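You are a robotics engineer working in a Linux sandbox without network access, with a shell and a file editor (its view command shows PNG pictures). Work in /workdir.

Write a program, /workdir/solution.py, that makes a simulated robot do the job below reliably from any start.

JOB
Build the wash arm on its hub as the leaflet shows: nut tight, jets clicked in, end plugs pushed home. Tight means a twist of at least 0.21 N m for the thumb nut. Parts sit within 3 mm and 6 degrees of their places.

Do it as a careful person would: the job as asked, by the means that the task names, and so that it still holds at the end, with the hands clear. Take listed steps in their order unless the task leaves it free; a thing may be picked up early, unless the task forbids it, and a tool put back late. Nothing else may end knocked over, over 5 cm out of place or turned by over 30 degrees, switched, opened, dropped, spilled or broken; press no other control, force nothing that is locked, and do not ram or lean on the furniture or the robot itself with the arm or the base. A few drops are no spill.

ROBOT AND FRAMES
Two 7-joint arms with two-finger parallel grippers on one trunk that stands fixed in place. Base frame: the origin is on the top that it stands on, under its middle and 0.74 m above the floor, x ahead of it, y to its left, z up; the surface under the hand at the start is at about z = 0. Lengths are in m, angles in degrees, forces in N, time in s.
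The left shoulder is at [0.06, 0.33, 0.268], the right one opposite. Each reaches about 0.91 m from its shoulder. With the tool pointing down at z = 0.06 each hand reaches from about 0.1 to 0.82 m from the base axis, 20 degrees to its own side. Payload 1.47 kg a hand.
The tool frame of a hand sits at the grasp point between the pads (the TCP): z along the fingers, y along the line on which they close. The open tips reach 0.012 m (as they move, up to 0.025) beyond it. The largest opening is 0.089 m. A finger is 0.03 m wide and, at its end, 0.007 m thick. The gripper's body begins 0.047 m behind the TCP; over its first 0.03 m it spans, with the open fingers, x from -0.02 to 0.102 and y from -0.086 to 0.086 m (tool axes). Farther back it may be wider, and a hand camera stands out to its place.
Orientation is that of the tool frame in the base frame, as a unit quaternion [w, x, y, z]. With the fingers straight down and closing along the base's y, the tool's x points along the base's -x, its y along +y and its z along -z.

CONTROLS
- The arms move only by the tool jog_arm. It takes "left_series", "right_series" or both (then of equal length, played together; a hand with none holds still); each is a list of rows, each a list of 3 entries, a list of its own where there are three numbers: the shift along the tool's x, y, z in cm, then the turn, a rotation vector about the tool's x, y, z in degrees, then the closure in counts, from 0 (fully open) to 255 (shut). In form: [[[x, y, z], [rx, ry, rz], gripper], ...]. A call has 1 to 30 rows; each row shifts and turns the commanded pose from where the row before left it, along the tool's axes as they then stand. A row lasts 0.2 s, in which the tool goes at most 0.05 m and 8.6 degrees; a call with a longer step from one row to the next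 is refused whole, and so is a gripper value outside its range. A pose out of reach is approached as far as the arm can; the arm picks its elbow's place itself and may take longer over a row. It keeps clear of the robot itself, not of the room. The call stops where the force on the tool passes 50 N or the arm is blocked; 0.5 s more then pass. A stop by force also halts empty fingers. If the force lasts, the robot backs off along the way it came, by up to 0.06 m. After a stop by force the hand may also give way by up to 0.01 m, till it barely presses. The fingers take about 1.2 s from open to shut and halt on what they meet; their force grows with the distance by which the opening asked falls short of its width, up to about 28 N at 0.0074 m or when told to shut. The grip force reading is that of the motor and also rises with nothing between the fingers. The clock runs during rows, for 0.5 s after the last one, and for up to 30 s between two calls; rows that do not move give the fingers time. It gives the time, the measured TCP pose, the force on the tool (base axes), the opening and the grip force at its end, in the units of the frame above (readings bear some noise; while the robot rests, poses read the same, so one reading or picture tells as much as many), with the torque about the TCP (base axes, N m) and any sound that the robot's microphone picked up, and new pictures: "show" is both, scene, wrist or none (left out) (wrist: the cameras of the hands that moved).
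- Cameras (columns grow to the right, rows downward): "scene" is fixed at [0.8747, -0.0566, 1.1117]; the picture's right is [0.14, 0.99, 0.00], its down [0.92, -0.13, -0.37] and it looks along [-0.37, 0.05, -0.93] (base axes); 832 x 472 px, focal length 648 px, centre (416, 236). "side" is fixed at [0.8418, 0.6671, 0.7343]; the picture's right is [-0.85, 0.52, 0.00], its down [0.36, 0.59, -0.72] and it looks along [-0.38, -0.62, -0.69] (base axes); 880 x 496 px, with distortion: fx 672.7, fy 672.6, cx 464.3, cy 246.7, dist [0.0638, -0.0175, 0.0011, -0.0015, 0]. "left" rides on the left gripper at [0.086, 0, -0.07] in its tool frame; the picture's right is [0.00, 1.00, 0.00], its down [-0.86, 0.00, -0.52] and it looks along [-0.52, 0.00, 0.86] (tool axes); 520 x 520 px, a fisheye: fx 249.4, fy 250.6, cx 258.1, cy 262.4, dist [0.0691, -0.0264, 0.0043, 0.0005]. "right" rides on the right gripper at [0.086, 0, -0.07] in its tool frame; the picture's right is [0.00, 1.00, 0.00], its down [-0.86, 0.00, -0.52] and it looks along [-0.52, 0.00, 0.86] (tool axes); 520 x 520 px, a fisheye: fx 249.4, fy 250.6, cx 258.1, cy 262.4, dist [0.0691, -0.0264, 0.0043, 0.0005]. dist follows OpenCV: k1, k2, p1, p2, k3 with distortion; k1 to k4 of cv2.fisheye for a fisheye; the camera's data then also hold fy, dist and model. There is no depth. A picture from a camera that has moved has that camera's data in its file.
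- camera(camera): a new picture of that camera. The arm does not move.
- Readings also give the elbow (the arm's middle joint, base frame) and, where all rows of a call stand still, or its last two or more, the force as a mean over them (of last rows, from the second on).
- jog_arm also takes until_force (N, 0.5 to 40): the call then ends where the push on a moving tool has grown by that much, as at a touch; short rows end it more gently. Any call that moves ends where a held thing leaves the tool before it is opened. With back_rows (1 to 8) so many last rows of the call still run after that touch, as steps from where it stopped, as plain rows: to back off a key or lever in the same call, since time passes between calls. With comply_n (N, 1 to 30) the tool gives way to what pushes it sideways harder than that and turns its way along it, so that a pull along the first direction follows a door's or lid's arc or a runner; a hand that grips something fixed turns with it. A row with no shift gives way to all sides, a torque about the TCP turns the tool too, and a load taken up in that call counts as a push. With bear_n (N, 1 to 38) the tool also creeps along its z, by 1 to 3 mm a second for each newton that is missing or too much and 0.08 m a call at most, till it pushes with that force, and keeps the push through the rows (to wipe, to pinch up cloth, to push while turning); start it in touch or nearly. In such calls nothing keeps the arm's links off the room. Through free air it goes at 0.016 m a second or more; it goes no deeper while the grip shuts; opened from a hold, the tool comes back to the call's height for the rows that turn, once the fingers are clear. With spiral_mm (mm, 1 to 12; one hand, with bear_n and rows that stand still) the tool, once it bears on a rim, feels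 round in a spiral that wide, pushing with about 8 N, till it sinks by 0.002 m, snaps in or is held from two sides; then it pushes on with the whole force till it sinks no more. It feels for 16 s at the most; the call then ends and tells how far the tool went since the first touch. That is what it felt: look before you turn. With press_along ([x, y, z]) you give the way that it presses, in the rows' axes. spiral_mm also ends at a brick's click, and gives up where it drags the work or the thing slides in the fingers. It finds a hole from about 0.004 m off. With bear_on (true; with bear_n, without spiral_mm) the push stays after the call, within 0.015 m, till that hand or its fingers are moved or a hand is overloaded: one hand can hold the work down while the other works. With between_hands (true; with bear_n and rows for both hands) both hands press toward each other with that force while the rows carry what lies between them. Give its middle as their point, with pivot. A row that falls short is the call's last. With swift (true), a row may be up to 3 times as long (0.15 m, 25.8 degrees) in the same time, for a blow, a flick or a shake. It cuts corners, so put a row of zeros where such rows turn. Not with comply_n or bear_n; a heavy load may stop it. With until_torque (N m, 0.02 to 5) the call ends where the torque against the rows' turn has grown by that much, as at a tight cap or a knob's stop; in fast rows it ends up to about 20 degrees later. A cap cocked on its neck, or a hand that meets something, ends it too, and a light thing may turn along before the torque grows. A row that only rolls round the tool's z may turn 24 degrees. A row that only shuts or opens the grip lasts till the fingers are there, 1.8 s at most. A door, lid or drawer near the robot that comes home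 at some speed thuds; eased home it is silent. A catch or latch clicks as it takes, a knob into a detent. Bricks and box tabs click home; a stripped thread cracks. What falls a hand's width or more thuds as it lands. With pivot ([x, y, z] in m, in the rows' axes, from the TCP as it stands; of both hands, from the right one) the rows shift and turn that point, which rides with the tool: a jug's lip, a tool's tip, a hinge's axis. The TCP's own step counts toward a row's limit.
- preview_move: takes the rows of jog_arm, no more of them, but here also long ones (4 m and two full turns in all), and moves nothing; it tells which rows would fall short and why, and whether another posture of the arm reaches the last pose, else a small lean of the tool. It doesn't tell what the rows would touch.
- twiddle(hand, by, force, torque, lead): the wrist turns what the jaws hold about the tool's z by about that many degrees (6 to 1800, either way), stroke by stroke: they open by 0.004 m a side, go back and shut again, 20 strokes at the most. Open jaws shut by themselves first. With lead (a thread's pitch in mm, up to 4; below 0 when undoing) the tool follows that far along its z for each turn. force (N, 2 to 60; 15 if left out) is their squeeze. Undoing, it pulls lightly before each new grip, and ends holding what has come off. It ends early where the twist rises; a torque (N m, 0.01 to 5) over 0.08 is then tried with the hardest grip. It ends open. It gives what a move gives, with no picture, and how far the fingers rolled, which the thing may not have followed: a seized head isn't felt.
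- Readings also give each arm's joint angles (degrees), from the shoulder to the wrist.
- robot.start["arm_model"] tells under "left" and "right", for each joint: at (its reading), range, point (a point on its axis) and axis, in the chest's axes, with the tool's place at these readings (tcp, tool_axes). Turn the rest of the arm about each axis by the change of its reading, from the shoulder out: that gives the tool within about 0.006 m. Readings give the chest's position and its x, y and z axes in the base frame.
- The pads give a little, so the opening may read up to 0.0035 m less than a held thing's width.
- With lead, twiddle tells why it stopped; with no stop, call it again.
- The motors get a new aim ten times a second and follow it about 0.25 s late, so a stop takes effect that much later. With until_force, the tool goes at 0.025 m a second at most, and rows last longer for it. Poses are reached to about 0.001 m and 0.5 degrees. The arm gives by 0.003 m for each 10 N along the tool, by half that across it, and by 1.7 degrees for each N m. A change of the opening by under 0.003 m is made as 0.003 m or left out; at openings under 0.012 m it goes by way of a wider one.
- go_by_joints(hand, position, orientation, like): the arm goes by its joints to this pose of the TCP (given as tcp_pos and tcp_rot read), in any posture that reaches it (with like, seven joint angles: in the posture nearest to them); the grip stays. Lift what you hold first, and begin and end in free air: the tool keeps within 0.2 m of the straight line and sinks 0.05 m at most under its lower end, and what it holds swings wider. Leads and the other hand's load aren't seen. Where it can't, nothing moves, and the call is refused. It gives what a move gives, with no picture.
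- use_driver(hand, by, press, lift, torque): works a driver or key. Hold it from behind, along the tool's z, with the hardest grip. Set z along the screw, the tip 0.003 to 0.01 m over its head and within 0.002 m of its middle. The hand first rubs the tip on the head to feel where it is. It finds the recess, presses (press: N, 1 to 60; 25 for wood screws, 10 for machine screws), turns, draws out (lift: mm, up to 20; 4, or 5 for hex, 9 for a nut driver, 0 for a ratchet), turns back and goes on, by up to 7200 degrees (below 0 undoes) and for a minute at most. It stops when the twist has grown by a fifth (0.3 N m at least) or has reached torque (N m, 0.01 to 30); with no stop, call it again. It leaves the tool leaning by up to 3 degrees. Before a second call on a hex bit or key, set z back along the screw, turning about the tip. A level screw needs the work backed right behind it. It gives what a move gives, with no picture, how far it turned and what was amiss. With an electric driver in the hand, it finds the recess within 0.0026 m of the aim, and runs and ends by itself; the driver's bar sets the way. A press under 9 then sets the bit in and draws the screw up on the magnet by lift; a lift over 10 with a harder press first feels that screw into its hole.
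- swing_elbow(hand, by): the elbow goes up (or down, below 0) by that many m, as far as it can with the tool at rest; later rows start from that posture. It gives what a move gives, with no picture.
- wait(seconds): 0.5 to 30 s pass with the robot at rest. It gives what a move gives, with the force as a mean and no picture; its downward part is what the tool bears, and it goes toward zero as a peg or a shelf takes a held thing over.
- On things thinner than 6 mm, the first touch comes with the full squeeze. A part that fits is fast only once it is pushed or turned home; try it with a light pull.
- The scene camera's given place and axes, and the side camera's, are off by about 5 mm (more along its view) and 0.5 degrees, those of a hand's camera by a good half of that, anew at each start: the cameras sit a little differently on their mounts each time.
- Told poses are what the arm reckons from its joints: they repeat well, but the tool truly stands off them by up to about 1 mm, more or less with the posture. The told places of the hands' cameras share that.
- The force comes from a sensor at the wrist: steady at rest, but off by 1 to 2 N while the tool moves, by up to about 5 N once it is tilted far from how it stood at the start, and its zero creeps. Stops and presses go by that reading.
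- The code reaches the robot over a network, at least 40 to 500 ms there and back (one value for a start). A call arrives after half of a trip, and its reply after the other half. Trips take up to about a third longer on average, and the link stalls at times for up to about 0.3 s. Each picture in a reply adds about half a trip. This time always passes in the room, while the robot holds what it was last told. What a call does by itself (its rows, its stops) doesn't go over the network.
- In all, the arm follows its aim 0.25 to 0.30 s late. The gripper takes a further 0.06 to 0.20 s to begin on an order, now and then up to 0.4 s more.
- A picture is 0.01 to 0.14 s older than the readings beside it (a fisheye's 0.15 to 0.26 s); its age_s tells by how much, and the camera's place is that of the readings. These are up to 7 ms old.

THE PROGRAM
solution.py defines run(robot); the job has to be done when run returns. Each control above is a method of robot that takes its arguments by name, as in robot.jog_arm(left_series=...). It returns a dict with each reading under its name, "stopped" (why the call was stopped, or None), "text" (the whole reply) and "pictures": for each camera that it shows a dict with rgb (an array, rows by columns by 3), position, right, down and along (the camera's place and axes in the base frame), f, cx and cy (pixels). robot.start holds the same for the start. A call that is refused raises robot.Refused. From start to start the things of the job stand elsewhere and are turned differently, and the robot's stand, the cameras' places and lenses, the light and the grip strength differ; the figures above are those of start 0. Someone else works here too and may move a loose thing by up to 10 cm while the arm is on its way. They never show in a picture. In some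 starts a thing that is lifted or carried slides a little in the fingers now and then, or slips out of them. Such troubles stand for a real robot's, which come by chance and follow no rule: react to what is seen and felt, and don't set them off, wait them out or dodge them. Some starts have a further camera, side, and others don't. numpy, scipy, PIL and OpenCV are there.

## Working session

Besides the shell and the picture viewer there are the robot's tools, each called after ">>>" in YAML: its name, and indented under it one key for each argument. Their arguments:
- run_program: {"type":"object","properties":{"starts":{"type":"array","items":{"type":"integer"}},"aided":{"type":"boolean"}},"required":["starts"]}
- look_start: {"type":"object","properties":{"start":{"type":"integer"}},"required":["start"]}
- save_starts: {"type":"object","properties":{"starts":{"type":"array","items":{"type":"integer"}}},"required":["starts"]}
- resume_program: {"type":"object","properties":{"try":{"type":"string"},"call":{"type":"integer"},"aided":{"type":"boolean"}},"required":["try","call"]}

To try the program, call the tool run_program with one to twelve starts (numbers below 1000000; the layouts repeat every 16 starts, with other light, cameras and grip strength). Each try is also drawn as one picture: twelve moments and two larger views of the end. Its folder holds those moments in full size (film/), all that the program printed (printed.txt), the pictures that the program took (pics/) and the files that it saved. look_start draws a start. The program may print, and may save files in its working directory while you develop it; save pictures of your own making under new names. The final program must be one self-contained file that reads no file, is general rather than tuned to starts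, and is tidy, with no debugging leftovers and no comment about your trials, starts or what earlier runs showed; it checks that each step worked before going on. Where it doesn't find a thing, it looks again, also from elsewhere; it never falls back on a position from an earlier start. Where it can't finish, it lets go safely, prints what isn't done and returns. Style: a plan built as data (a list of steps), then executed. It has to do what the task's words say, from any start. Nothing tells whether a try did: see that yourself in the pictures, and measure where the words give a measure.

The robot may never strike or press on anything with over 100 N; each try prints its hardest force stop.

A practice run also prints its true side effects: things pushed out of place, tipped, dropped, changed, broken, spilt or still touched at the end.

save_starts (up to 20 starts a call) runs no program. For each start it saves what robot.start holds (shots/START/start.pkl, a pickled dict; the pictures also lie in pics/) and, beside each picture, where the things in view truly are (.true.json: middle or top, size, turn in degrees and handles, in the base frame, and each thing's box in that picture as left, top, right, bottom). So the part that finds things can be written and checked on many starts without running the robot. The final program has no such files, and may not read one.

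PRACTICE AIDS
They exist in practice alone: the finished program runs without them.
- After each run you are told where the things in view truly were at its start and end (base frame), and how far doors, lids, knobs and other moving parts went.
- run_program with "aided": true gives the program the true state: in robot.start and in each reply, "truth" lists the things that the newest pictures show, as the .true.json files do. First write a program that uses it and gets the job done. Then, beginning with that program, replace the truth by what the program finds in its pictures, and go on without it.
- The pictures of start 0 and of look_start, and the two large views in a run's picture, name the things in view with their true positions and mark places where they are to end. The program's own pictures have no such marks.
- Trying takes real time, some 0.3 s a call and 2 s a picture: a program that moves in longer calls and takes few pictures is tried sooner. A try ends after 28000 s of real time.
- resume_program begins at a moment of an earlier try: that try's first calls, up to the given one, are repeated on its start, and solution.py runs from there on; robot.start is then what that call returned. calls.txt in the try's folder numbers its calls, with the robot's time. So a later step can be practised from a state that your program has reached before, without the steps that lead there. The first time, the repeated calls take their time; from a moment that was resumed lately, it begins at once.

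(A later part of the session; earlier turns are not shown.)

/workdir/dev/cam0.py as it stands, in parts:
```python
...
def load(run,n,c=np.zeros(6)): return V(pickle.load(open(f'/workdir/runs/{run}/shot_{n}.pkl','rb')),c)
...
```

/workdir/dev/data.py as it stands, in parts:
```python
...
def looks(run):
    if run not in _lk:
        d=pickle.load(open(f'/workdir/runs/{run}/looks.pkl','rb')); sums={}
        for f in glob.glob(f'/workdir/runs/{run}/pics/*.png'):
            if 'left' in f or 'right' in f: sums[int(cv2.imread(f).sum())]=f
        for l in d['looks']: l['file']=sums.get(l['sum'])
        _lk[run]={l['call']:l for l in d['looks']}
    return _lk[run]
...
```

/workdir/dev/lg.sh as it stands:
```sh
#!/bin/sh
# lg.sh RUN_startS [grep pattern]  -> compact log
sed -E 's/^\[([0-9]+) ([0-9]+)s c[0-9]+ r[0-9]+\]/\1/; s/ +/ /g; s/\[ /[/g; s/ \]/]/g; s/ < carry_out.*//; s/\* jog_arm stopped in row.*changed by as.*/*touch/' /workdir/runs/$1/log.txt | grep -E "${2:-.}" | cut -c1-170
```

```bash
cd /workdir; dev/lg.sh 018_start0 | sed -n '/STEP fit the first end plug/,$p' | sed -n '1,/SETBACK/p' | awk '!/push/ || (n++%4==0)' | head -70
```

```text
407 STEP fit the first end plug
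407 route right [399.7 165. 70.] z[0. -0. -1.] cam90 w75 o89 cost0.4 q[56 16 0 110 0 54 -33]
413 part plug [399.4 194.8 28.6] t90 h-90.4 s1.32 ERR[-0.6 -0.2 -0.4] (t0 y-90.0)
413 > swing_until
413 route right [423.8 -94. 73.] z[0. -0. -1.] cam38 w42 o56 cost0.3 q[39 -14 1 139 0 55 2]
417 hub rotor [424.8 -94.4 0.] t0 h39.5 s0.54
418 hub rotor [424.3 -94.5 0.] t0 h39.4 s0.48
420 feel 4 short 0.9 F[0. 0. -0.1]
424 route left [399.3 171.8 44.4] z[0. -0. -1.] cam-90 w29 o43 cost1.1 q[20 -5 -5 138 -1 47 -74]
428 part plug [399.8 195.1 28.5] t90 h-89.1 s1.33 ERR[-0.2 0.1 -0.5] (t0 y-90.0)
429 part plug [399.7 195.2 28.5] t90 h-89.6 s1.19 ERR[-0.3 0.2 -0.5] (t0 y-90.0)
431 feel 4 short 0.5 F[-0.4 0.3 0.3]
433 took w29.9 (plan 28.5) load [-23.3 0. 15.9] ax[100. 0.5 -0.]
433 route left [491.4 84.7 70.9] z[0. -0. -1.] cam69 w29 o43 cost0.8 q[31 20 -1 106 0 54 100]
435 hub rotor [425.4 -94.4 -0.] t0 h70.4 s0.47
435 hub rotor [426.2 -94.1 0.] t0 h70.6 s0.39
435 load [-23.3 -0.1 14.5] ax[100. -0. -0.3] plug [524.5 31.2 126.8] t90 h69.1 s0.51 ERR[0.5 0.2 0.8] (t0 y68.0)
436 hub rotor [425.3 -94.5 0.] t0 h70.4 s0.47
436 hub rotor [425.3 -94.5 0.] t0 h70.4 s0.00
436 load [-23.3 -0.1 14.1] ax[100. 0. 0.6] plug [493. 97.6 54.7] t91 h70.6 s0.59 ERR[-0. -0.4 0.7] (t0 y70.0)
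438 try 0 [-0. 0. -0.3]
440 *touch
440 feel 6 short 24.5 F[-0.2 1.4 0.1]
441 hub rotor [425.3 -94.5 0.] t0 h70.4 s0.00
441 load [-42.8 -0.1 15.] ax[98.3 -0. -18.2] plug [483.8 70.4 54.4] t79 h70.1 s0.33 ERR[-7.2 -18.6 0.4] (t1 y69.0)
441 try 0 [0.4 -0.1 -0.3]
443 feel 6 short 3.6 F[0.9 5.2 0.4]
444 hub rotor [425.3 -94.5 0.] t0 h70.4 s0.00
444 load [-42.8 -0.1 18.3] ax[92.8 -0. -37.2] plug [483.9 69.6 51.7] t79 h70.2 s0.41 ERR[-7.1 -18.4 0.7] (t10 y70.0)
444 try 0 [-0.1 0. -0.]
446 feel 6 short 4.1 F[1.3 6.1 -0.4]
447 hub rotor [424.9 -95.1 0.] t0 h70.4 s0.63
447 load [-42.8 -0.1 18.5] ax[92.1 -0. -39.] plug [481.8 66.8 54.8] t89 h70.0 s0.40 ERR[-6.2 -18.2 4.8] (t22 y69.0)
447 try 1 [0.9 -0.3 -0.3]
449 feel 6 short 5.9 F[0.5 3.6 -0.1]
450 hub rotor [424.2 -96.5 0.] t0 h70.6 s0.66
450 load [-42.8 -0.1 17.8] ax[92.8 -0. -37.2] plug [485.7 73. 54.7] t91 h70.5 s0.39 ERR[-6.3 -18. 4.7] (t23 y70.0)
450 try 0 [-0.3 0.1 -0.]
452 *touch
452 feel 6 short 6.0 F[-0.3 1.4 -0.2]
453 hub rotor [423.5 -97. 0.] t0 h70.9 s0.82
453 load [-42.8 -0.1 16.4] ax[92.3 -0. -38.5] plug [479.8 67.4 56.2] t89 h70.5 s0.39 ERR[-6.2 -17.6 6.2] (t22 y70.0)
453 try 0 [-0.1 0. -0.2]
455 feel 6 short 7.2 F[1. 6.2 0.4]
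456 hub rotor [424.6 -94. -0.] t0 h71.0 s0.50
456 load [-44.7 -0.1 16.] ax[92.7 -0. -37.5] plug [481.2 70.7 55.4] t91 h71.1 s0.35 ERR[-6.8 -19.3 7.4] (t23 y71.0)
456 try 0 [-0.1 0. -0.1]
458 feel 6 short 3.7 F[0.3 3.8 -0.8]
459 hub rotor [424. -95.4 0.] t0 h71.1 s0.66
459 load [-44.7 -0.1 19.9] ax[92.3 -0. -38.4] plug [481.8 70.5 51.1] t90 h71.1 s0.39 ERR[-7.2 -20.5 4.1] (t22 y71.0)
459 try 0 [-0.4 0.1 0.4]
461 feel 6 short 4.1 F[0.6 4.9 -0.2]
462 hub rotor [423.9 -96. 0.] t0 h71.0 s0.59
462 load [-44.7 -0.1 19.9] ax[92.4 -0. -38.2] plug [480.4 70.9 54.9] t90 h71.4 s0.40 ERR[-6.6 -20.1 3.9] (t23 y71.0)
462 try 1 [0.5 -0.2 -0.3]
464 *touch
464 feel 6 short 5.8 F[-0.3 1.2 -0.3]
465 hub rotor [423.3 -97.8 0.] t0 h71.1 s0.65
465 load [-44.7 -0.1 19.3] ax[92.9 -0. -37.] plug [480.5 70.1 55.9] t91 h70.9 s0.39 ERR[-7.5 -19.9 4.9] (t23 y70.0)
465 try 0 [-0.3 0.1 0.1]
467 *touch
467 feel 6 short 5.0 F[-0.7 0.9 -0.2]
468 hub rotor [422.9 -97.6 -0.] t0 h71.5 s0.70
468 load [-44.7 -0.1 19.1] ax[93.4 -0. -35.8] plug [476.7 65.4 55.1] t91 h70.4 s0.37 ERR[-7.3 -20.6 4.1] (t22 y70.0)
468 try 0 [0.5 -0.2 0.2]
470 feel 6 short 6.2 F[0.9 5.4 -0.9]
471 hub rotor [422.6 -97.7 0.] t0 h71.7 s0.70
471 load [-44.7 -0.1 18.8] ax[94.3 -0. -33.4] plug [480.5 72. 55.8] t92 h71.5 s0.46 ERR[-6.5 -20. 4.8] (t21 y71.0)
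471 try 0 [0.3 -0.1 0.5]
473 *touch
```

```bash
cd /workdir; for s in 1 7; do dev/lg.sh 018_start$s 'route|blocked' | grep -B1 -m1 blocked; done; for s in 0 1 9 13; do dev/lg.sh 018_start$s 'route|no way' | grep -B2 -m1 'no way'; done; head -c 600 runs/018_start9/calls.txt; sed -n '14,18p' runs/018_start9/calls.txt | cut -c1-400
```

```text
597 route right [688.4 -144.4 70.9] z[0. 0. -1.] cam-24 w29 o43 cost0.5 q[15 32 -2 88 1 60 37]
615 * jog_arm stopped in row 2 (right hand): the arm was blocked (upper arm on somet 
71 route left [619.5 359.4 32.1] z[-0.4 0. -0.9] cam-0 w29 o43 cost1.3 q[24 39 -32 80 17 89 -9]
76 * jog_arm stopped in row 7 (left hand): the arm was blocked (upper arm on someth 
536 route right [400.6 204.2 110.] z[0. -0. -1.] cam45 w75 o89 cost0.4 q[63 27 0 87 0 66 18]
540 route left [520.6 247.5 110.] z[-0. -0. -1.] cam-45 w75 o89 cost0.4 q[5 1 -4 123 0 57 -44]
543 SETBACK it found no way there; nothing moved < call < go_by_joints < go < start_on < views_of < survey
701 route right [477.2 -262.4 26.3] z[0. -0. -1.] cam62 w29 o43 cost4.8 q[3 1 -3 132 0 47 -62]
720 route right [399.1 207.4 110.] z[0. -0. -1.] cam45 w75 o89 cost0.4 q[63 27 0 87 0 66 19]
721 SETBACK it found no way there; nothing moved < call < go_by_joints < go < start_on < views_of < survey
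17 route right [402.7 211.8 110.] z[0. -0. -1.] cam45 w75 o89 cost0.5 q[63 28 0 85 0 67 18]
18 SETBACK it found no way there; nothing moved < call < go_by_joints < go < start_on < views_of < survey
185 route right [356.4 -371.1 26.6] z[0. 0. -1.] cam157 w16 o30 cost3.4 q[55 34 -77 118 -141 -60 -18]
194 route right [517.5 -567.5 84.4] z[-0.5 -0.8 0.] cam58 w16 o30 cost1.6 q[20 63 -37 76 -45 95 126]
195 SETBACK it found no way there; nothing moved < call < go_by_joints < go < start_on < approach < fit_part
1 1.4 s jog_arm
2 6.6 s go_by_joints
3 8.2 s jog_arm
4 10.8 s go_by_joints
5 12.4 s jog_arm
6 15.0 s go_by_joints
7 16.6 s jog_arm
8 20.0 s go_by_joints
9 21.6 s jog_arm
10 24.5 s go_by_joints
11 26.1 s jog_arm
12 28.7 s go_by_joints
13 30.3 s jog_arm
14 32.9 s go_by_joints
15 34.5 s jog_arm
16 37.9 s go_by_joints
17 38.4 s camera
18 63.3 s camera
19 88.5 s go_by_joints
20 90.1 s jog_arm
21 92.5 s jog_arm
22 97.1 s go_by_joints
23 100.2 s go_by_joints
24 101.8 s jog_arm
25 104.2 s jog_arm
26 136.1 s jog_arm
27 137.7 s go_by_joints
28 139.2 s jog_arm
29 142.5 s jog_arm
30 144.9 s jog_arm
31 14714 32.9 s go_by_joints
15 34.5 s jog_arm
16 37.9 s go_by_joints
17 38.4 s camera
18 63.3 s camera
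```

```bash
cd /workdir; dev/lg.sh 018_start7 | awk '$1>=66 && $1<=100' | head -40; echo; dev/lg.sh 018_start1 | awk '$1>=609 && $1<=617'; dev/lg.sh 018_start7 'leaflet' | head -2;  dev/lg.sh 018_start1 'leaflet' | head -2; python3 - <<'E'
exec(open('/workdir/dev/data.py').read())
for r in('018_start7','018_start1'):
    last=None
    for c,l in pickle.load(open(f'/workdir/runs/{r}/looks.pkl','rb'))['looks'].__iter__().__class__ and [(l['call'],l) for l in pickle.load(open(f'/workdir/runs/{r}/looks.pkl','rb'))['looks']]:
        t=[(t['centre'],t['yaw']) for t in l['truth'] if 'leaflet' in t['name']]
        if t and t!=last: print(r,c,t); last=t
E
```

```text
71 part spacer [602.4 359.5 14.6] t53 h-0.3 s2.21 ERR[-0.6 0.5 0.6] (t55 y142.0)
71 > regrip
71 route left [619.5 359.4 32.1] z[-0.4 0. -0.9] cam-0 w29 o43 cost1.3 q[24 39 -32 80 17 89 -9]
75 part spacer [602.8 359.7 15.] t55 h-6.9 s2.10 ERR[-0.2 0.7 1.] (t55 y142.0)
76 * jog_arm stopped in row 7 (left hand): the arm was blocked (upper arm on someth 
76 SETBACK stopped in row 7 (left hand): the arm was blocked (upper arm on something outside); the commanded pose is now the measured one < call < jog < look < approach <
76 > let_go
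78 STEP fit the brass spacer
78 route left [581.5 380.9 70.] z[-0. -0. -1.] cam-45 w75 o89 cost0.4 q[17 20 -33 108 13 56 -67]
83 part spacer [602.5 359.8 14.9] t58 h-8.4 s2.07 ERR[-0.5 0.8 0.9] (t55 y142.0)
83 > regrip
83 route left [610.5 354.5 33.7] z[0.1 0.3 -1.] cam1 w29 o43 cost3.4 q[24 10 -26 121 -17 47 12]
87 part spacer [602.5 359.8 14.9] t55 h-0.3 s2.22 ERR[-0.5 0.8 0.9] (t55 y142.0)
87 route left [620.2 359.7 31.8] z[-0.4 0. -0.9] cam-0 w29 o43 cost2.2 q[23 42 -32 76 18 93 -10]
90 part spacer [603. 359.1 15.] t52 h3.6 s2.07 ERR[0. 0.1 1.] (t55 y142.0)
91 part spacer [602.7 359.3 14.7] t53 h-1.1 s2.10 ERR[-0.3 0.3 0.7] (t55 y142.0)
93 feel 4 short 0.5 F[-0.5 -0.1 0.5]
95 took w27.7 (plan 29.3) load [-9.2 0. 23.3] ax[50.2 0.1 -86.5]
95 > lay_down
95 route left [560.9 162.6 31.1] z[0.3 -0.4 -0.9] cam-60 w29 o43 cost0.6 q[12 10 -7 126 47 36 -92]
98 *touch
98 feel 3 short 1.8 F[0. 0.3 0.]

610 *touch
610 feel 6 short 5.0 F[0.2 -0.1 0.6]
611 hub rotor [513.5 -66.7 0.] t0 h-23.8 s0.00
611 load [-43.6 0. 13.8] ax[99.4 0. -10.7] plug [673.7 -137.2 53.3] t90 h-23.6 s0.32 ERR[-19.3 8.8 3.3] (t6 y-24.0)
611 try 1 [-0.1 -0.2 0.5]
613 feel 6 short 3.1 F[4. -1.6 0.9]
614 hub rotor [513.5 -66.7 0.] t0 h-23.8 s0.00
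614 load [-43.6 0. 12.9] ax[96. 0. -27.9] plug [673. -136.9 56.1] t80 h-23.8 s0.33 ERR[-19. 9.1 4.1] (t6 y-24.0)
614 try 0 [0.1 0.3 0.1]
615 * jog_arm stopped in row 2 (right hand): the arm was blocked (upper arm on somet 
615 SETBACK stopped in row 2 (right hand): the arm was blocked (upper arm on something outside); the commanded pose is now the measured one < call < jog < move < insert <
615 > let_go
616 > lay_down
616 route right [580.7 -195.9 26.9] z[0. -0. -1.] cam0 w29 o43 cost0.4 q[21 13 1 117 0 51 22]
172 leaflet [190.8 -3.7 136.] t60 h-2.6 s1.13
268 leaflet [189.2 14.6 136.] t60 h-2.8 s0.73
352 leaflet [209.7 -26.4 136.] t60 h4.3 s1.38
411 leaflet [222. -1.4 136.] t60 h4.4 s0.77
018_start7 11 [([0.159, 0.016, 0.133], 89.0)]
018_start7 104 [([0.162, 0.017, 0.133], 88.0)]
018_start7 249 [([0.168, -0.002, 0.133], 87.0)]
018_start1 3 [([0.203, -0.02, 0.133], 95.0)]
018_start1 623 [([0.209, -0.017, 0.133], 96.0)]
018_start1 648 [([0.212, -0.017, 0.133], 97.0)]
```

```bash
cd /workdir; ls; wc -l src/*.py dev/*.py
```

```text
dev
pics
runs
shots
solution.py
src
start0
tmp
16:50 planner dry run OK on all tested layouts (fixed slant sign); Group/work() rotor fit; insert(); Lost
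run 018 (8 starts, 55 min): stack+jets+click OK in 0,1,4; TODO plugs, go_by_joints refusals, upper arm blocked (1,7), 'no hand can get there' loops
   123 src/10_geometry.py
   176 src/20_shapes.py
   187 src/30_camera.py
   237 src/40_finding.py
    85 src/50_kinematics.py
   153 src/60_hand.py
    92 src/70_bench.py
   358 src/75_planning.py
   274 src/80_looking.py
   233 src/85_skills.py
    64 src/90_plan.py
    56 dev/base0.py
    57 dev/cam0.py
    82 dev/data.py
    25 dev/e1.py
    37 dev/e2.py
    32 dev/e3.py
    36 dev/e4.py
    18 dev/e5.py
    23 dev/e6.py
    33 dev/e7.py
    10 dev/ed.py
    70 dev/log.py
    10 dev/mont.py
    21 dev/t_arm.py
    13 dev/t_big.py
    31 dev/t_dims.py
    26 dev/t_dims2.py
    23 dev/t_hub.py
    27 dev/t_jet.py
    17 dev/t_log.py
    54 dev/t_plan.py
    33 dev/t_reach.py
    24 dev/t_search.py
     9 dev/t_survey.py
    22 dev/t_tour.py
     3 dev/unpk.py
    21 dev/x1.py
    16 dev/x2.py
    30 dev/x3.py
    15 dev/x4.py
    16 dev/x5.py
     8 dev/xlib.py
  2880 total
```

```bash
cd /workdir; cat src/0*.py src/10_geometry.py src/20_shapes.py src/30_camera.py 2>/dev/null
```

```text
"""Builds the dishwasher wash arm on its hub, in the order of the leaflet.

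Poses are 4 x 4 matrices in the base frame. Lengths are in metres and angles in degrees; the
tables of part sizes are in millimetres.
"""
from collections import Counter
from copy import copy
from dataclasses import dataclass, replace
from functools import lru_cache
from itertools import product

import cv2
import numpy as np
from scipy.spatial.transform import Rotation

MM = 0.001
X, Y, Z = np.eye(3)


# ---------------------------------------------------------------- geometry

def shift(x=0.0, y=0.0, z=0.0):
    return frame(np.eye(3), (x, y, z))


def turn(axis, degrees):
    return frame(Rotation.from_rotvec(np.radians(degrees) * np.asarray(axis)).as_matrix(), (0, 0, 0))


def frame(axes, origin):
    pose = np.eye(4)
    pose[:3, :3], pose[:3, 3] = np.asarray(axes)[:3, :3], origin
    return pose


def flat(place, yaw=0.0):
    return frame(turn(Z, yaw), place)


def moved(pose, offset):
    """The pose shifted along the base axes."""
    return frame(pose, origin(pose) + offset)


def turned(pose, axis, degrees, about=None):
    """The pose turned about a base axis through a point, by default its own origin."""
    about = origin(pose) if about is None else about
    return shift(*about) @ turn(axis, degrees) @ shift(*-about) @ pose


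def nudged(pose, twist):
    """The pose after a small shift and a small turn (radians) about its origin."""
    return frame(Rotation.from_rotvec(twist[3:]).as_matrix() @ pose[:3, :3], origin(pose) + twist[:3])


def twist_between(start, end):
    rotation = Rotation.from_matrix(end[:3, :3] @ start[:3, :3].T).as_rotvec()
    return np.r_[origin(end) - origin(start), rotation]


def between(start, end, step, degrees):
    """Poses on the straight way from start to end, no further apart than the step and the angle."""
    twist, count = twist_between(start, end), int(max(apart(start, end) / (step, degrees))) + 1
    return [nudged(start, twist * (index + 1) / count) for index in range(count)]


def inverse(pose):
    return frame(pose[:3, :3].T, -pose[:3, :3].T @ origin(pose))


def origin(pose):
    return pose[..., :3, 3]


def apply(pose, points):
    return np.asarray(points) @ pose[:3, :3].T + origin(pose)


def length(vectors):
    return np.sqrt(np.einsum("...i,...i", vectors, vectors))


def unit(vectors):
    return vectors / (length(vectors)[..., None] + 1e-12)


def level(vector):
    return np.array([vector[0], vector[1], 0.0])


def heading(vector):
    return np.degrees(np.arctan2(vector[1], vector[0]))


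def toward(yaw):
    return turn(Z, yaw)[:3, 0]


def wrap(degrees, period=360.0):
    return (degrees + period / 2) % period - period / 2


def tilt(pose):
    return np.degrees(np.arccos(np.clip(pose[2, 2], -1, 1)))


def pointed(pose, direction):
    """The pose turned the shortest way until its z axis points in the direction."""
    normal = np.cross(pose[:3, 2], direction)
    return turned(pose, unit(normal), np.degrees(np.arctan2(length(normal), pose[:3, 2] @ direction)))


def apart(first, second):
    """The distance and the angle between two poses."""
    twist = twist_between(first, second)
    return np.array([length(twist[:3]), np.degrees(length(twist[3:]))])


def box_distance(excess):
    """Signed distance to a box, from how far a point exceeds its half sizes."""
    return length(np.maximum(excess, 0)) + np.minimum(excess.max(-1), 0)


# ---------------------------------------------------------------- shapes

class Shape:
    """A solid made of cones about its z axis and of boxes.

    cones: (lower z, lower radius, upper z, upper radius); boxes: (centre, half sizes);
    bore: radius of a hole along z; marks: (x, z, radius) of further circles that show on top;
    rounding: how far within the solid its rounded rims appear.
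    """

    def __init__(self, cones=(), boxes=(), bore=0.0, marks=(), rounding=0.0, spacing=2.0):
        self.cones = np.reshape(cones, (-1, 4)) * MM
        self.boxes = np.reshape(boxes, (-1, 2, 3)) * MM
        self.bore, self.spacing = bore * MM, spacing * MM
        rims = {(0.0, z, r) for cone in self.cones for z, r in cone.reshape(2, 2)}
        if bore:
            rims |= {(0.0, z, self.bore) for z in (self.cones[:, 0].min(), self.cones[:, 2].max())}
        rims = [(x, z - np.sign(z) * rounding * MM, r - 0.3 * rounding * MM) for x, z, r in sorted(rims)]
        curves = [self.circle(*rim) for rim in rims + list(np.reshape(marks, (-1, 3)) * MM)]
        self.hulls = [np.vstack([self.circle(0, z, r)[0] for z, r in cone.reshape(2, 2)]) for cone in self.cones]
        signs = np.array(list(product((-1, 1), repeat=3)))
        for centre, half in self.boxes:
            self.hulls.append(centre + signs * half)
            curves += [self.line(centre + sign * half, centre + (sign + 2 * axis) * half)
                       for sign in signs for axis in (X, Y, Z) if sign @ axis < 0]
        self.points, self.tangents = (np.vstack(parts) for parts in zip(*curves))
        self.radius = length(self.points).max()

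    def circle(self, x, z, radius):
        count = max(12, int(2 * np.pi * radius / self.spacing))
        angle = 2 * np.pi * np.arange(count) / count
        outward = np.c_[np.cos(angle), np.sin(angle), 0 * angle]
        return (x, 0, z) + radius * outward, np.cross(Z, outward)

    def line(self, start, end):
        count = max(2, int(length(end - start) / self.spacing))
        share = (np.arange(count)[:, None] + 0.5) / count
        return start + share * (end - start), np.tile(unit(end - start), (count, 1))

    def distance(self, points):
        """Signed distance of points, given in the shape's own frame."""
        radial, height = np.hypot(points[..., 0], points[..., 1]), points[..., 2]
        nearest = np.full(radial.shape, np.inf)
        for low, low_radius, high, high_radius in self.cones:
            excess = np.stack([radial - np.interp(height, (low, high), (low_radius, high_radius)),
                               np.maximum(low - height, height - high)], -1)
            nearest = np.minimum(nearest, box_distance(excess))
        for centre, half in self.boxes:
            nearest = np.minimum(nearest, box_distance(np.abs(points - centre) - half))
        return np.maximum(nearest, self.bore - radial) if self.bore else nearest

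    def contains(self, points, depth):
        """Which points lie at least so deep within the shape."""
        x, y, z = np.moveaxis(points, -1, 0)
        radial, within = np.sqrt(x * x + y * y), np.zeros(z.shape, bool)
        for low, low_radius, high, high_radius in self.cones:
            radius = low_radius + (z - low) * ((high_radius - low_radius) / (high - low))
            within |= (radial < radius - depth) & (z > low + depth) & (z < high - depth)
        for centre, half in self.boxes:
            within |= np.logical_and.reduce([np.abs(value - middle) < size - depth for value, middle, size in zip((x, y, z), centre, half)])
        return within & (radial > self.bore + depth) if self.bore else within

    def hides(self, points, eye):
        """Which points the shape hides from the eye, all in its own frame."""
        rays = unit(eye - points)
        near = length(np.cross(points, rays)) < self.radius
        if near.any():
            steps = 0.5 * MM + min(4 * self.radius, 0.15) * np.linspace(0, 1, 28)[:, None, None] ** 2
            near[near] = self.contains(points[near] + steps * rays[near], 0.12 * MM).any(0)
        return near

    def edges(self, eye):
        """Points and tangents of the edges and outlines that show from the eye."""
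        curves = [(self.points, self.tangents)]
        for low, low_radius, high, high_radius in self.cones:
            slope = (high_radius - low_radius) / (high - low)
            cosine = (low_radius + slope * (eye[2] - low)) / (np.hypot(eye[0], eye[1]) + 1e-9)
            for side in (-1, 1) if abs(cosine) < 1 else ():
                angle = np.arctan2(eye[1], eye[0]) + side * np.arccos(cosine)
                outward = np.array([np.cos(angle), np.sin(angle), 0])
                curves.append(self.line(low * Z + low_radius * outward, high * Z + high_radius * outward))
        points, tangents = (np.vstack(parts) for parts in zip(*curves))
        shown = ~self.hides(points, eye)
        return points[shown], tangents[shown]


class Group:
    """Several things that look like one shape; their poses are given in its frame."""

    def __init__(self, things):
        self.things = things
        self.hulls = [hull for thing in things for hull in thing.hulls()]
        self.radius = length(np.vstack(self.hulls)).max()

    def edges(self, eye):
        points, tangents = (np.vstack(parts) for parts in zip(*(thing.edges(eye) for thing in self.things)))
        shown = ~np.any([thing.hides(points, eye) for thing in self.things], axis=0)
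        return points[shown], tangents[shown]


JET = Shape(cones=[(-11, 3.6, -3, 4), (-3, 8, 6.4, 8), (6.4, 8, 11, 5.7)], marks=[(0, 11, 1.4)], spacing=1.4)
SHAPES = {
    "hub": Shape(cones=[(0, 74.8, 10.2, 74.7), (12, 24, 30, 17.7), (30, 8, 70.5, 8), (70.5, 8, 72, 6.8),
                        (72, 4, 93, 3.9)], spacing=3),
    "arm": Shape(cones=[(-16, 21, 16, 21)], boxes=[((0, 0, 0), (170, 15, 11))], bore=8.4, spacing=5,
                 marks=[(side * x, 11, 4) for x in (48, 89, 130) for side in (-1, 1)]),
    "ring": Shape(cones=[(-4.5, 18, 4.5, 18)], bore=8.5, rounding=0.6),
    "spacer": Shape(cones=[(-4, 15, 4, 15)], bore=4.35, rounding=1.0),
    "nut": Shape(cones=[(-8.5, 9, -2.5, 9), (-2.5, 16, 8.5, 16)], bore=3.8, rounding=0.3),
    "red jet": JET,
    "blue jet": JET,
    "plug": Shape(boxes=[((0, 0, 13.25), (10.5, 14.25, 7.25)), ((0, 0, -7.4), (6.25, 10.75, 13.4))]),
    "board": Shape(boxes=[((0, 0, 9), (115, 85, 9))], spacing=8),
    "rest": Shape(boxes=[((0, 0, 5), (175, 35, 5))], spacing=8),
    "tray": Shape(boxes=[((0, 0, 5), (155, 75, 5))], spacing=8),
    "leaflet": Shape(boxes=[((0, 0, 0), (150, 210, 1))], spacing=10),
    "table": Shape(boxes=[((0, 0, -500), (2000, 2000, 500))], spacing=2000),
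    "link": Shape(cones=[(-60, 25, -25, 60), (-25, 60, 25, 60), (25, 60, 60, 25)], spacing=30),
}
# The room to leave round things that are more than what shows: the leaflet's stand, the tray's crockery.
KEEP_OUT = {
    "leaflet": Shape(boxes=[((0, 0, -20), (155, 215, 25))], spacing=20),
    "tray": Shape(boxes=[((0, 0, 18), (160, 80, 18)), ((-65, 0, 85), (95, 80, 85))], spacing=20),
}
JETS = ("red jet", "blue jet")
SMALL_PARTS = JETS + ("spacer", "ring", "plug", "nut")
JET_STEM = 8 * MM
TOPS = {"board": 18 * MM, "rest": 10 * MM, "hub": 12 * MM}


@dataclass(eq=False)
class Thing:
    kind: str
    pose: np.ndarray
    score: float = 0.0
    shape: Shape = None

    def __post_init__(self):
        self.shape = self.shape or SHAPES[self.kind]

    @property
    def place(self):
        return origin(self.pose)

    def distance(self, points):
        return self.shape.distance(apply(inverse(self.pose), points))

    def hides(self, points, eye):
        into = inverse(self.pose)
        return self.shape.hides(apply(into, points), apply(into, eye))

    def at(self, pose):
        return Thing(self.kind, pose, self.score, self.shape)

    def edges(self, eye):
        points, tangents = self.shape.edges(apply(inverse(self.pose), eye))
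        return apply(self.pose, points), tangents @ self.pose[:3, :3].T

    def hulls(self):
        return [apply(self.pose, hull) for hull in self.shape.hulls]

    def points(self):
        return apply(self.pose, self.shape.points)


def clearance(movers, obstacles, enough=0.03):
    """The least gap between two groups of things, as far as it is under what is enough."""
    places = np.reshape([obstacle.place for obstacle in obstacles], (-1, 3))
    for mover in movers:
        points = mover.points()
        for obstacle, distance in zip(obstacles, mover.distance(places)):
            if distance - obstacle.shape.radius < enough:
                enough = min(enough, obstacle.distance(points).min(), mover.distance(obstacle.points()).min())
    return enough


# ---------------------------------------------------------------- the gripper and its camera

FULL_OPENING = 0.0888
FINGER_HALF_WIDTH = 0.015
NOMINAL_MOUNT = frame(np.array([(0, 1, 0), (-0.8562, 0, -0.5167), (-0.5167, 0, 0.8562)]).T, (0.086, 0, -0.07))

# Edges of an open finger that its own camera sees against the table (tool frame, mm).
FINGER_OUTLINE = [((15, 51.7, 8), (15, 51.7, -4)), ((15, 52.64, -9), (15, 52.74, -25)),
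                  ((15, 46.3, 10.05), (15, 50.2, 10.1)), ((10, 44.4, 10.55), (-10, 44.4, 10.5)),
                  ((-14.72, 44.4, 5), (-14.82, 44.4, -19))]


def tip_reach(opening):
    """How far the finger tips stand beyond the TCP."""
    return np.interp(opening / MM, (0, 16, 33, 43, 54, 66, 78, 89), (24.4, 25.2, 24.8, 23.9, 22.3, 19.7, 16.3, 12.2)) * MM


@lru_cache(maxsize=None)
def gripper_shapes(opening_mm):
    """The fingers with their links and the palm, and the rest of the hand with its camera."""
    def block(lower, upper):
        return np.add(lower, upper) / 2, np.abs(np.subtract(upper, lower)) / 2

    half, tip = opening_mm / 2, tip_reach(opening_mm * MM) / MM
    finger = [((-15, half, tip - 36), (15, half + 7.5, tip)), ((-12, half, tip - 56), (12, half + 22, tip - 34)),
              ((-15, half / 3, -60), (15, half + 42, tip - 50))]
    front = [np.multiply(corners, (1, side, 1)) for corners in finger for side in (-1, 1)]
    front.append(((-22, -52, -77), (22, 52, -47)))
    back = [((-34, -52, -150), (34, 52, -77)), ((-40, -50, -280), (40, 56, -150)), ((-54, -18, -127), (-28, 18, -83)),
            ((30, -10, -125), (90, 10, -85)), ((76, -18, -100), (116, 18, -62))]
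    return (Shape(boxes=[block(*corners) for corners in front], spacing=4),
            Shape(boxes=[block(*corners) for corners in back], spacing=12))


def gripper(tool, opening):
    return [Thing("gripper", tool, shape=shape) for shape in gripper_shapes(round(opening / MM))]


def ramp(value, start, end):
    return np.clip((value - start) / (end - start), 0, 1)


def sample(image, pixels):
    """The image's values at a two-dimensional array of pixel positions."""
    pixels = pixels.astype(np.float32)
    return cv2.remap(image, pixels[..., 0], pixels[..., 1], cv2.INTER_LINEAR)


# Each rule takes how red and how blue a pixel is beside green, how grey it is, and how light.
USUAL_CAST = (0.04, -0.09)
COLOURS = {
    "red jet": lambda red, blue, grey, light: ramp(red + 0.5 * blue, 0.2, 0.5),
    "blue jet": lambda red, blue, grey, light: ramp(blue - 0.4 * red, 0.15, 0.45),
    "board": lambda red, blue, grey, light: ramp(-red, 0.08, 0.25) * ramp(blue, 0.1, 0),
    "plug": lambda red, blue, grey, light: grey * ramp(light, -0.1, -0.6),
    **dict.fromkeys(("spacer", "rest"), lambda red, blue, grey, light: ramp(-blue, 0.35, 0.6) * ramp(red, -0.35, -0.15)),
    "tray": lambda red, blue, grey, light: np.maximum(grey * ramp(light, -0.5, 0), ramp(blue, 0.1, 0.3)),
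    **dict.fromkeys(("ring", "leaflet"), lambda red, blue, grey, light: grey * ramp(light, -0.25, 0.15)),
    **dict.fromkeys(("nut", "hub", "arm", "rotor"), lambda red, blue, grey, light: grey),
}


class View:
    """A picture with the pose and lens of its camera."""

    def __init__(self, picture, pose=None):
        told = frame(np.array([picture["right"], picture["down"], picture["along"]]).T, picture["position"])
        self.pose = told if pose is None else pose
        self.fisheye = picture.get("model") == "fisheye"
        self.focal = np.array([picture["f"], picture.get("fy", picture["f"])])
        self.centre = np.array([picture["cx"], picture["cy"]])
        self.lens = np.r_[picture.get("dist", ()), np.zeros(5)]
        self.image = cv2.GaussianBlur(np.asarray(picture["rgb"], np.float32) / 255, (0, 0), 0.7)
        self.usable = np.zeros(self.image.shape[:2], np.float32)
        self.usable[3:-3, 3:-3] = 1
        if self.fisheye:
            rows, columns = np.indices(self.usable.shape)
            self.usable *= np.hypot(columns - self.centre[0], rows - self.centre[1]) < 1.06 * self.focal[0]
        self.likenesses = {}

    @property
    def eye(self):
        return origin(self.pose)

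    def project(self, points):
        local = apply(inverse(self.pose), points)
        k = self.lens
        if self.fisheye:
            radial = np.hypot(local[..., 0], local[..., 1]) + 1e-12
            angle = np.minimum(np.arctan2(radial, local[..., 2]), 1.6)
            bent = angle * np.polyval((k[3], k[2], k[1], k[0], 1), angle ** 2)
            return local[..., :2] * (bent / radial)[..., None] * self.focal + self.centre
        x, y = np.moveaxis(np.clip(local[..., :2] / np.maximum(local[..., 2:], 1e-6), -1.2, 1.2), -1, 0)
        square = x * x + y * y
        scale = np.polyval((k[4], k[1], k[0], 1), square)
        bent = np.stack([x * scale + 2 * k[2] * x * y + k[3] * (square + 2 * x * x),
                         y * scale + 2 * k[3] * x * y + k[2] * (square + 2 * y * y)], -1)
        return bent * self.focal + self.centre

    def sees(self, points):
        return sample(self.usable, self.project(np.reshape(points, (1, -1, 3))))[0] > 0.99

    def mask(self, hulls):
        """Leaves out what lies behind convex solids, each given by its corners."""
        covered = np.zeros(self.usable.shape, np.uint8)
        for corners in hulls:
            pixels = self.project((corners[:, None] + corners).reshape(-1, 3) / 2)
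            cv2.fillConvexPoly(covered, cv2.convexHull(np.round(pixels).astype(np.int32)), 1)
        self.usable[cv2.dilate(covered, np.ones((5, 5), np.uint8)) > 0] = 0

    def likeness(self, kind):
        """How well each pixel's colour suits a kind of thing, from 0 to 1."""
        if kind not in self.likenesses:
            tones = np.log(self.image + 0.04)
            chroma = tones[..., ::2] - tones[..., 1:2]
            light = tones.max(-1)
            lit, cast = chroma[light > -1.5][::7], np.array(USUAL_CAST)
            for _ in range(4):
                cast = np.vstack([cast, lit[length(lit - cast) < 0.09]]).mean(0)
            chroma -= cast
            light -= np.percentile(light[self.usable > 0][::7], 70)
            suits = COLOURS[kind](chroma[..., 0], chroma[..., 1], ramp(length(chroma), 0.2, 0.09), light)
            self.likenesses[kind] = suits.astype(np.float32)
        return self.likenesses[kind]

    def tones(self, kind):
        """The picture with its shade brightened, and the likeness to a kind as a fourth layer."""
        return np.dstack([np.sqrt(self.image + 0.03), 0.15 * self.likeness(kind)])

    def normals(self, points, tangents):
        """Pixels of edge points, the edges' normals there, and how little they are foreshortened."""
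        pixels = self.project(points)
        along = unit(self.project(points + 0.1 * MM * tangents) - pixels)
        return pixels, along[:, ::-1] * (1, -1), length(np.cross(tangents, unit(points - self.eye)))


def seek_edges(image, pixels, normals, reach):
    """Offset along each normal to the likeliest edge within reach, and its clearness from 0 to 1."""
    offsets = np.arange(-reach - 1, reach + 1.01, 0.5)
    profile = sample(image, pixels[:, None] + offsets[:, None] * normals[:, None])
    slope = length(profile[:, 2:] - profile[:, :-2])
    before, middle, after = slope[:, :-2], slope[:, 1:-1], slope[:, 2:]
    offsets = offsets[2:-2]
    merit = (middle >= before) * (middle > after) * middle / (middle + 0.06) * np.exp(-(offsets / reach) ** 2)
    best = (np.arange(len(pixels)), merit.argmax(1))
    before, middle, after = before[best], middle[best], after[best]
    fraction = np.clip((after - before) / (2 * (2 * middle - before - after) + 1e-9), -0.5, 0.5)
    return offsets[best[1]] + 0.5 * fraction, (merit[best] > 0) * middle ** 2 / (middle ** 2 + 0.025 ** 2)


def solve_twist(slopes, offsets, weights, drift, slack, tolerance):
    """The twist that best explains the offsets, outliers aside, held to the start within slack."""
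    twist, stiffness = np.zeros(6), 1 / np.square(slack)
    for _ in range(4):
        trust = weights / (1 + ((offsets - slopes @ twist) / tolerance) ** 2) ** 2
        twist = np.linalg.solve(slopes.T @ (trust[:, None] * slopes) + np.diag(stiffness),
                                slopes.T @ (trust * offsets) - stiffness * drift)
    return twist


def calibrate_mount(pictures):
    """The camera's true pose in the tool frame, from the open fingers, and how well they fit."""
    ends = np.array([np.multiply(edge, (1, side, 1)) for edge in FINGER_OUTLINE for side in (-1, 1)]) * MM
    points = np.vstack([np.linspace(start, end, 8) for start, end in ends])
    tangents = np.repeat(unit(ends[:, 1] - ends[:, 0]), 8, axis=0)
    views = [View(picture, NOMINAL_MOUNT) for picture in pictures]
    lens = views[0]
    image = np.median([view.image for view in views], axis=0).astype(np.float32)
    finger = ramp(image.max(-1), 0.32, 0.16).astype(np.float32)
    gradient = np.dstack(np.gradient(cv2.GaussianBlur(finger, (0, 0), 1.5))[::-1])
    normals = lens.normals(points, tangents)[1]
    trials = np.mgrid[-10:10.1, -10:10.1, -16:16.1:2].reshape(3, -1).T * MM @ NOMINAL_MOUNT[:3, :3].T
    contrast = np.abs((sample(gradient, lens.project(points - trials[:, None])) * normals).sum(-1))
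    mount = moved(NOMINAL_MOUNT, trials[contrast.mean(1).argmax()])
    for reach in (4, 3, 2, 2):
        lens.pose = mount
        pixels, normals, _ = lens.normals(points, tangents)
        offsets, weights = seek_edges(image, pixels, normals, reach)
        slopes = []
        for step in 1e-5 * np.eye(6):
            lens.pose = nudged(mount, step)
            slopes.append(((lens.project(points) - pixels) * normals).sum(-1) / 1e-5)
        mount = nudged(mount, solve_twist(np.transpose(slopes), offsets, 2 * weights, twist_between(NOMINAL_MOUNT, mount),
                                          [4 * MM] * 3 + [0.003] * 3, reach / 2))
    return mount, np.mean(weights * (np.abs(offsets) < 0.8))
```

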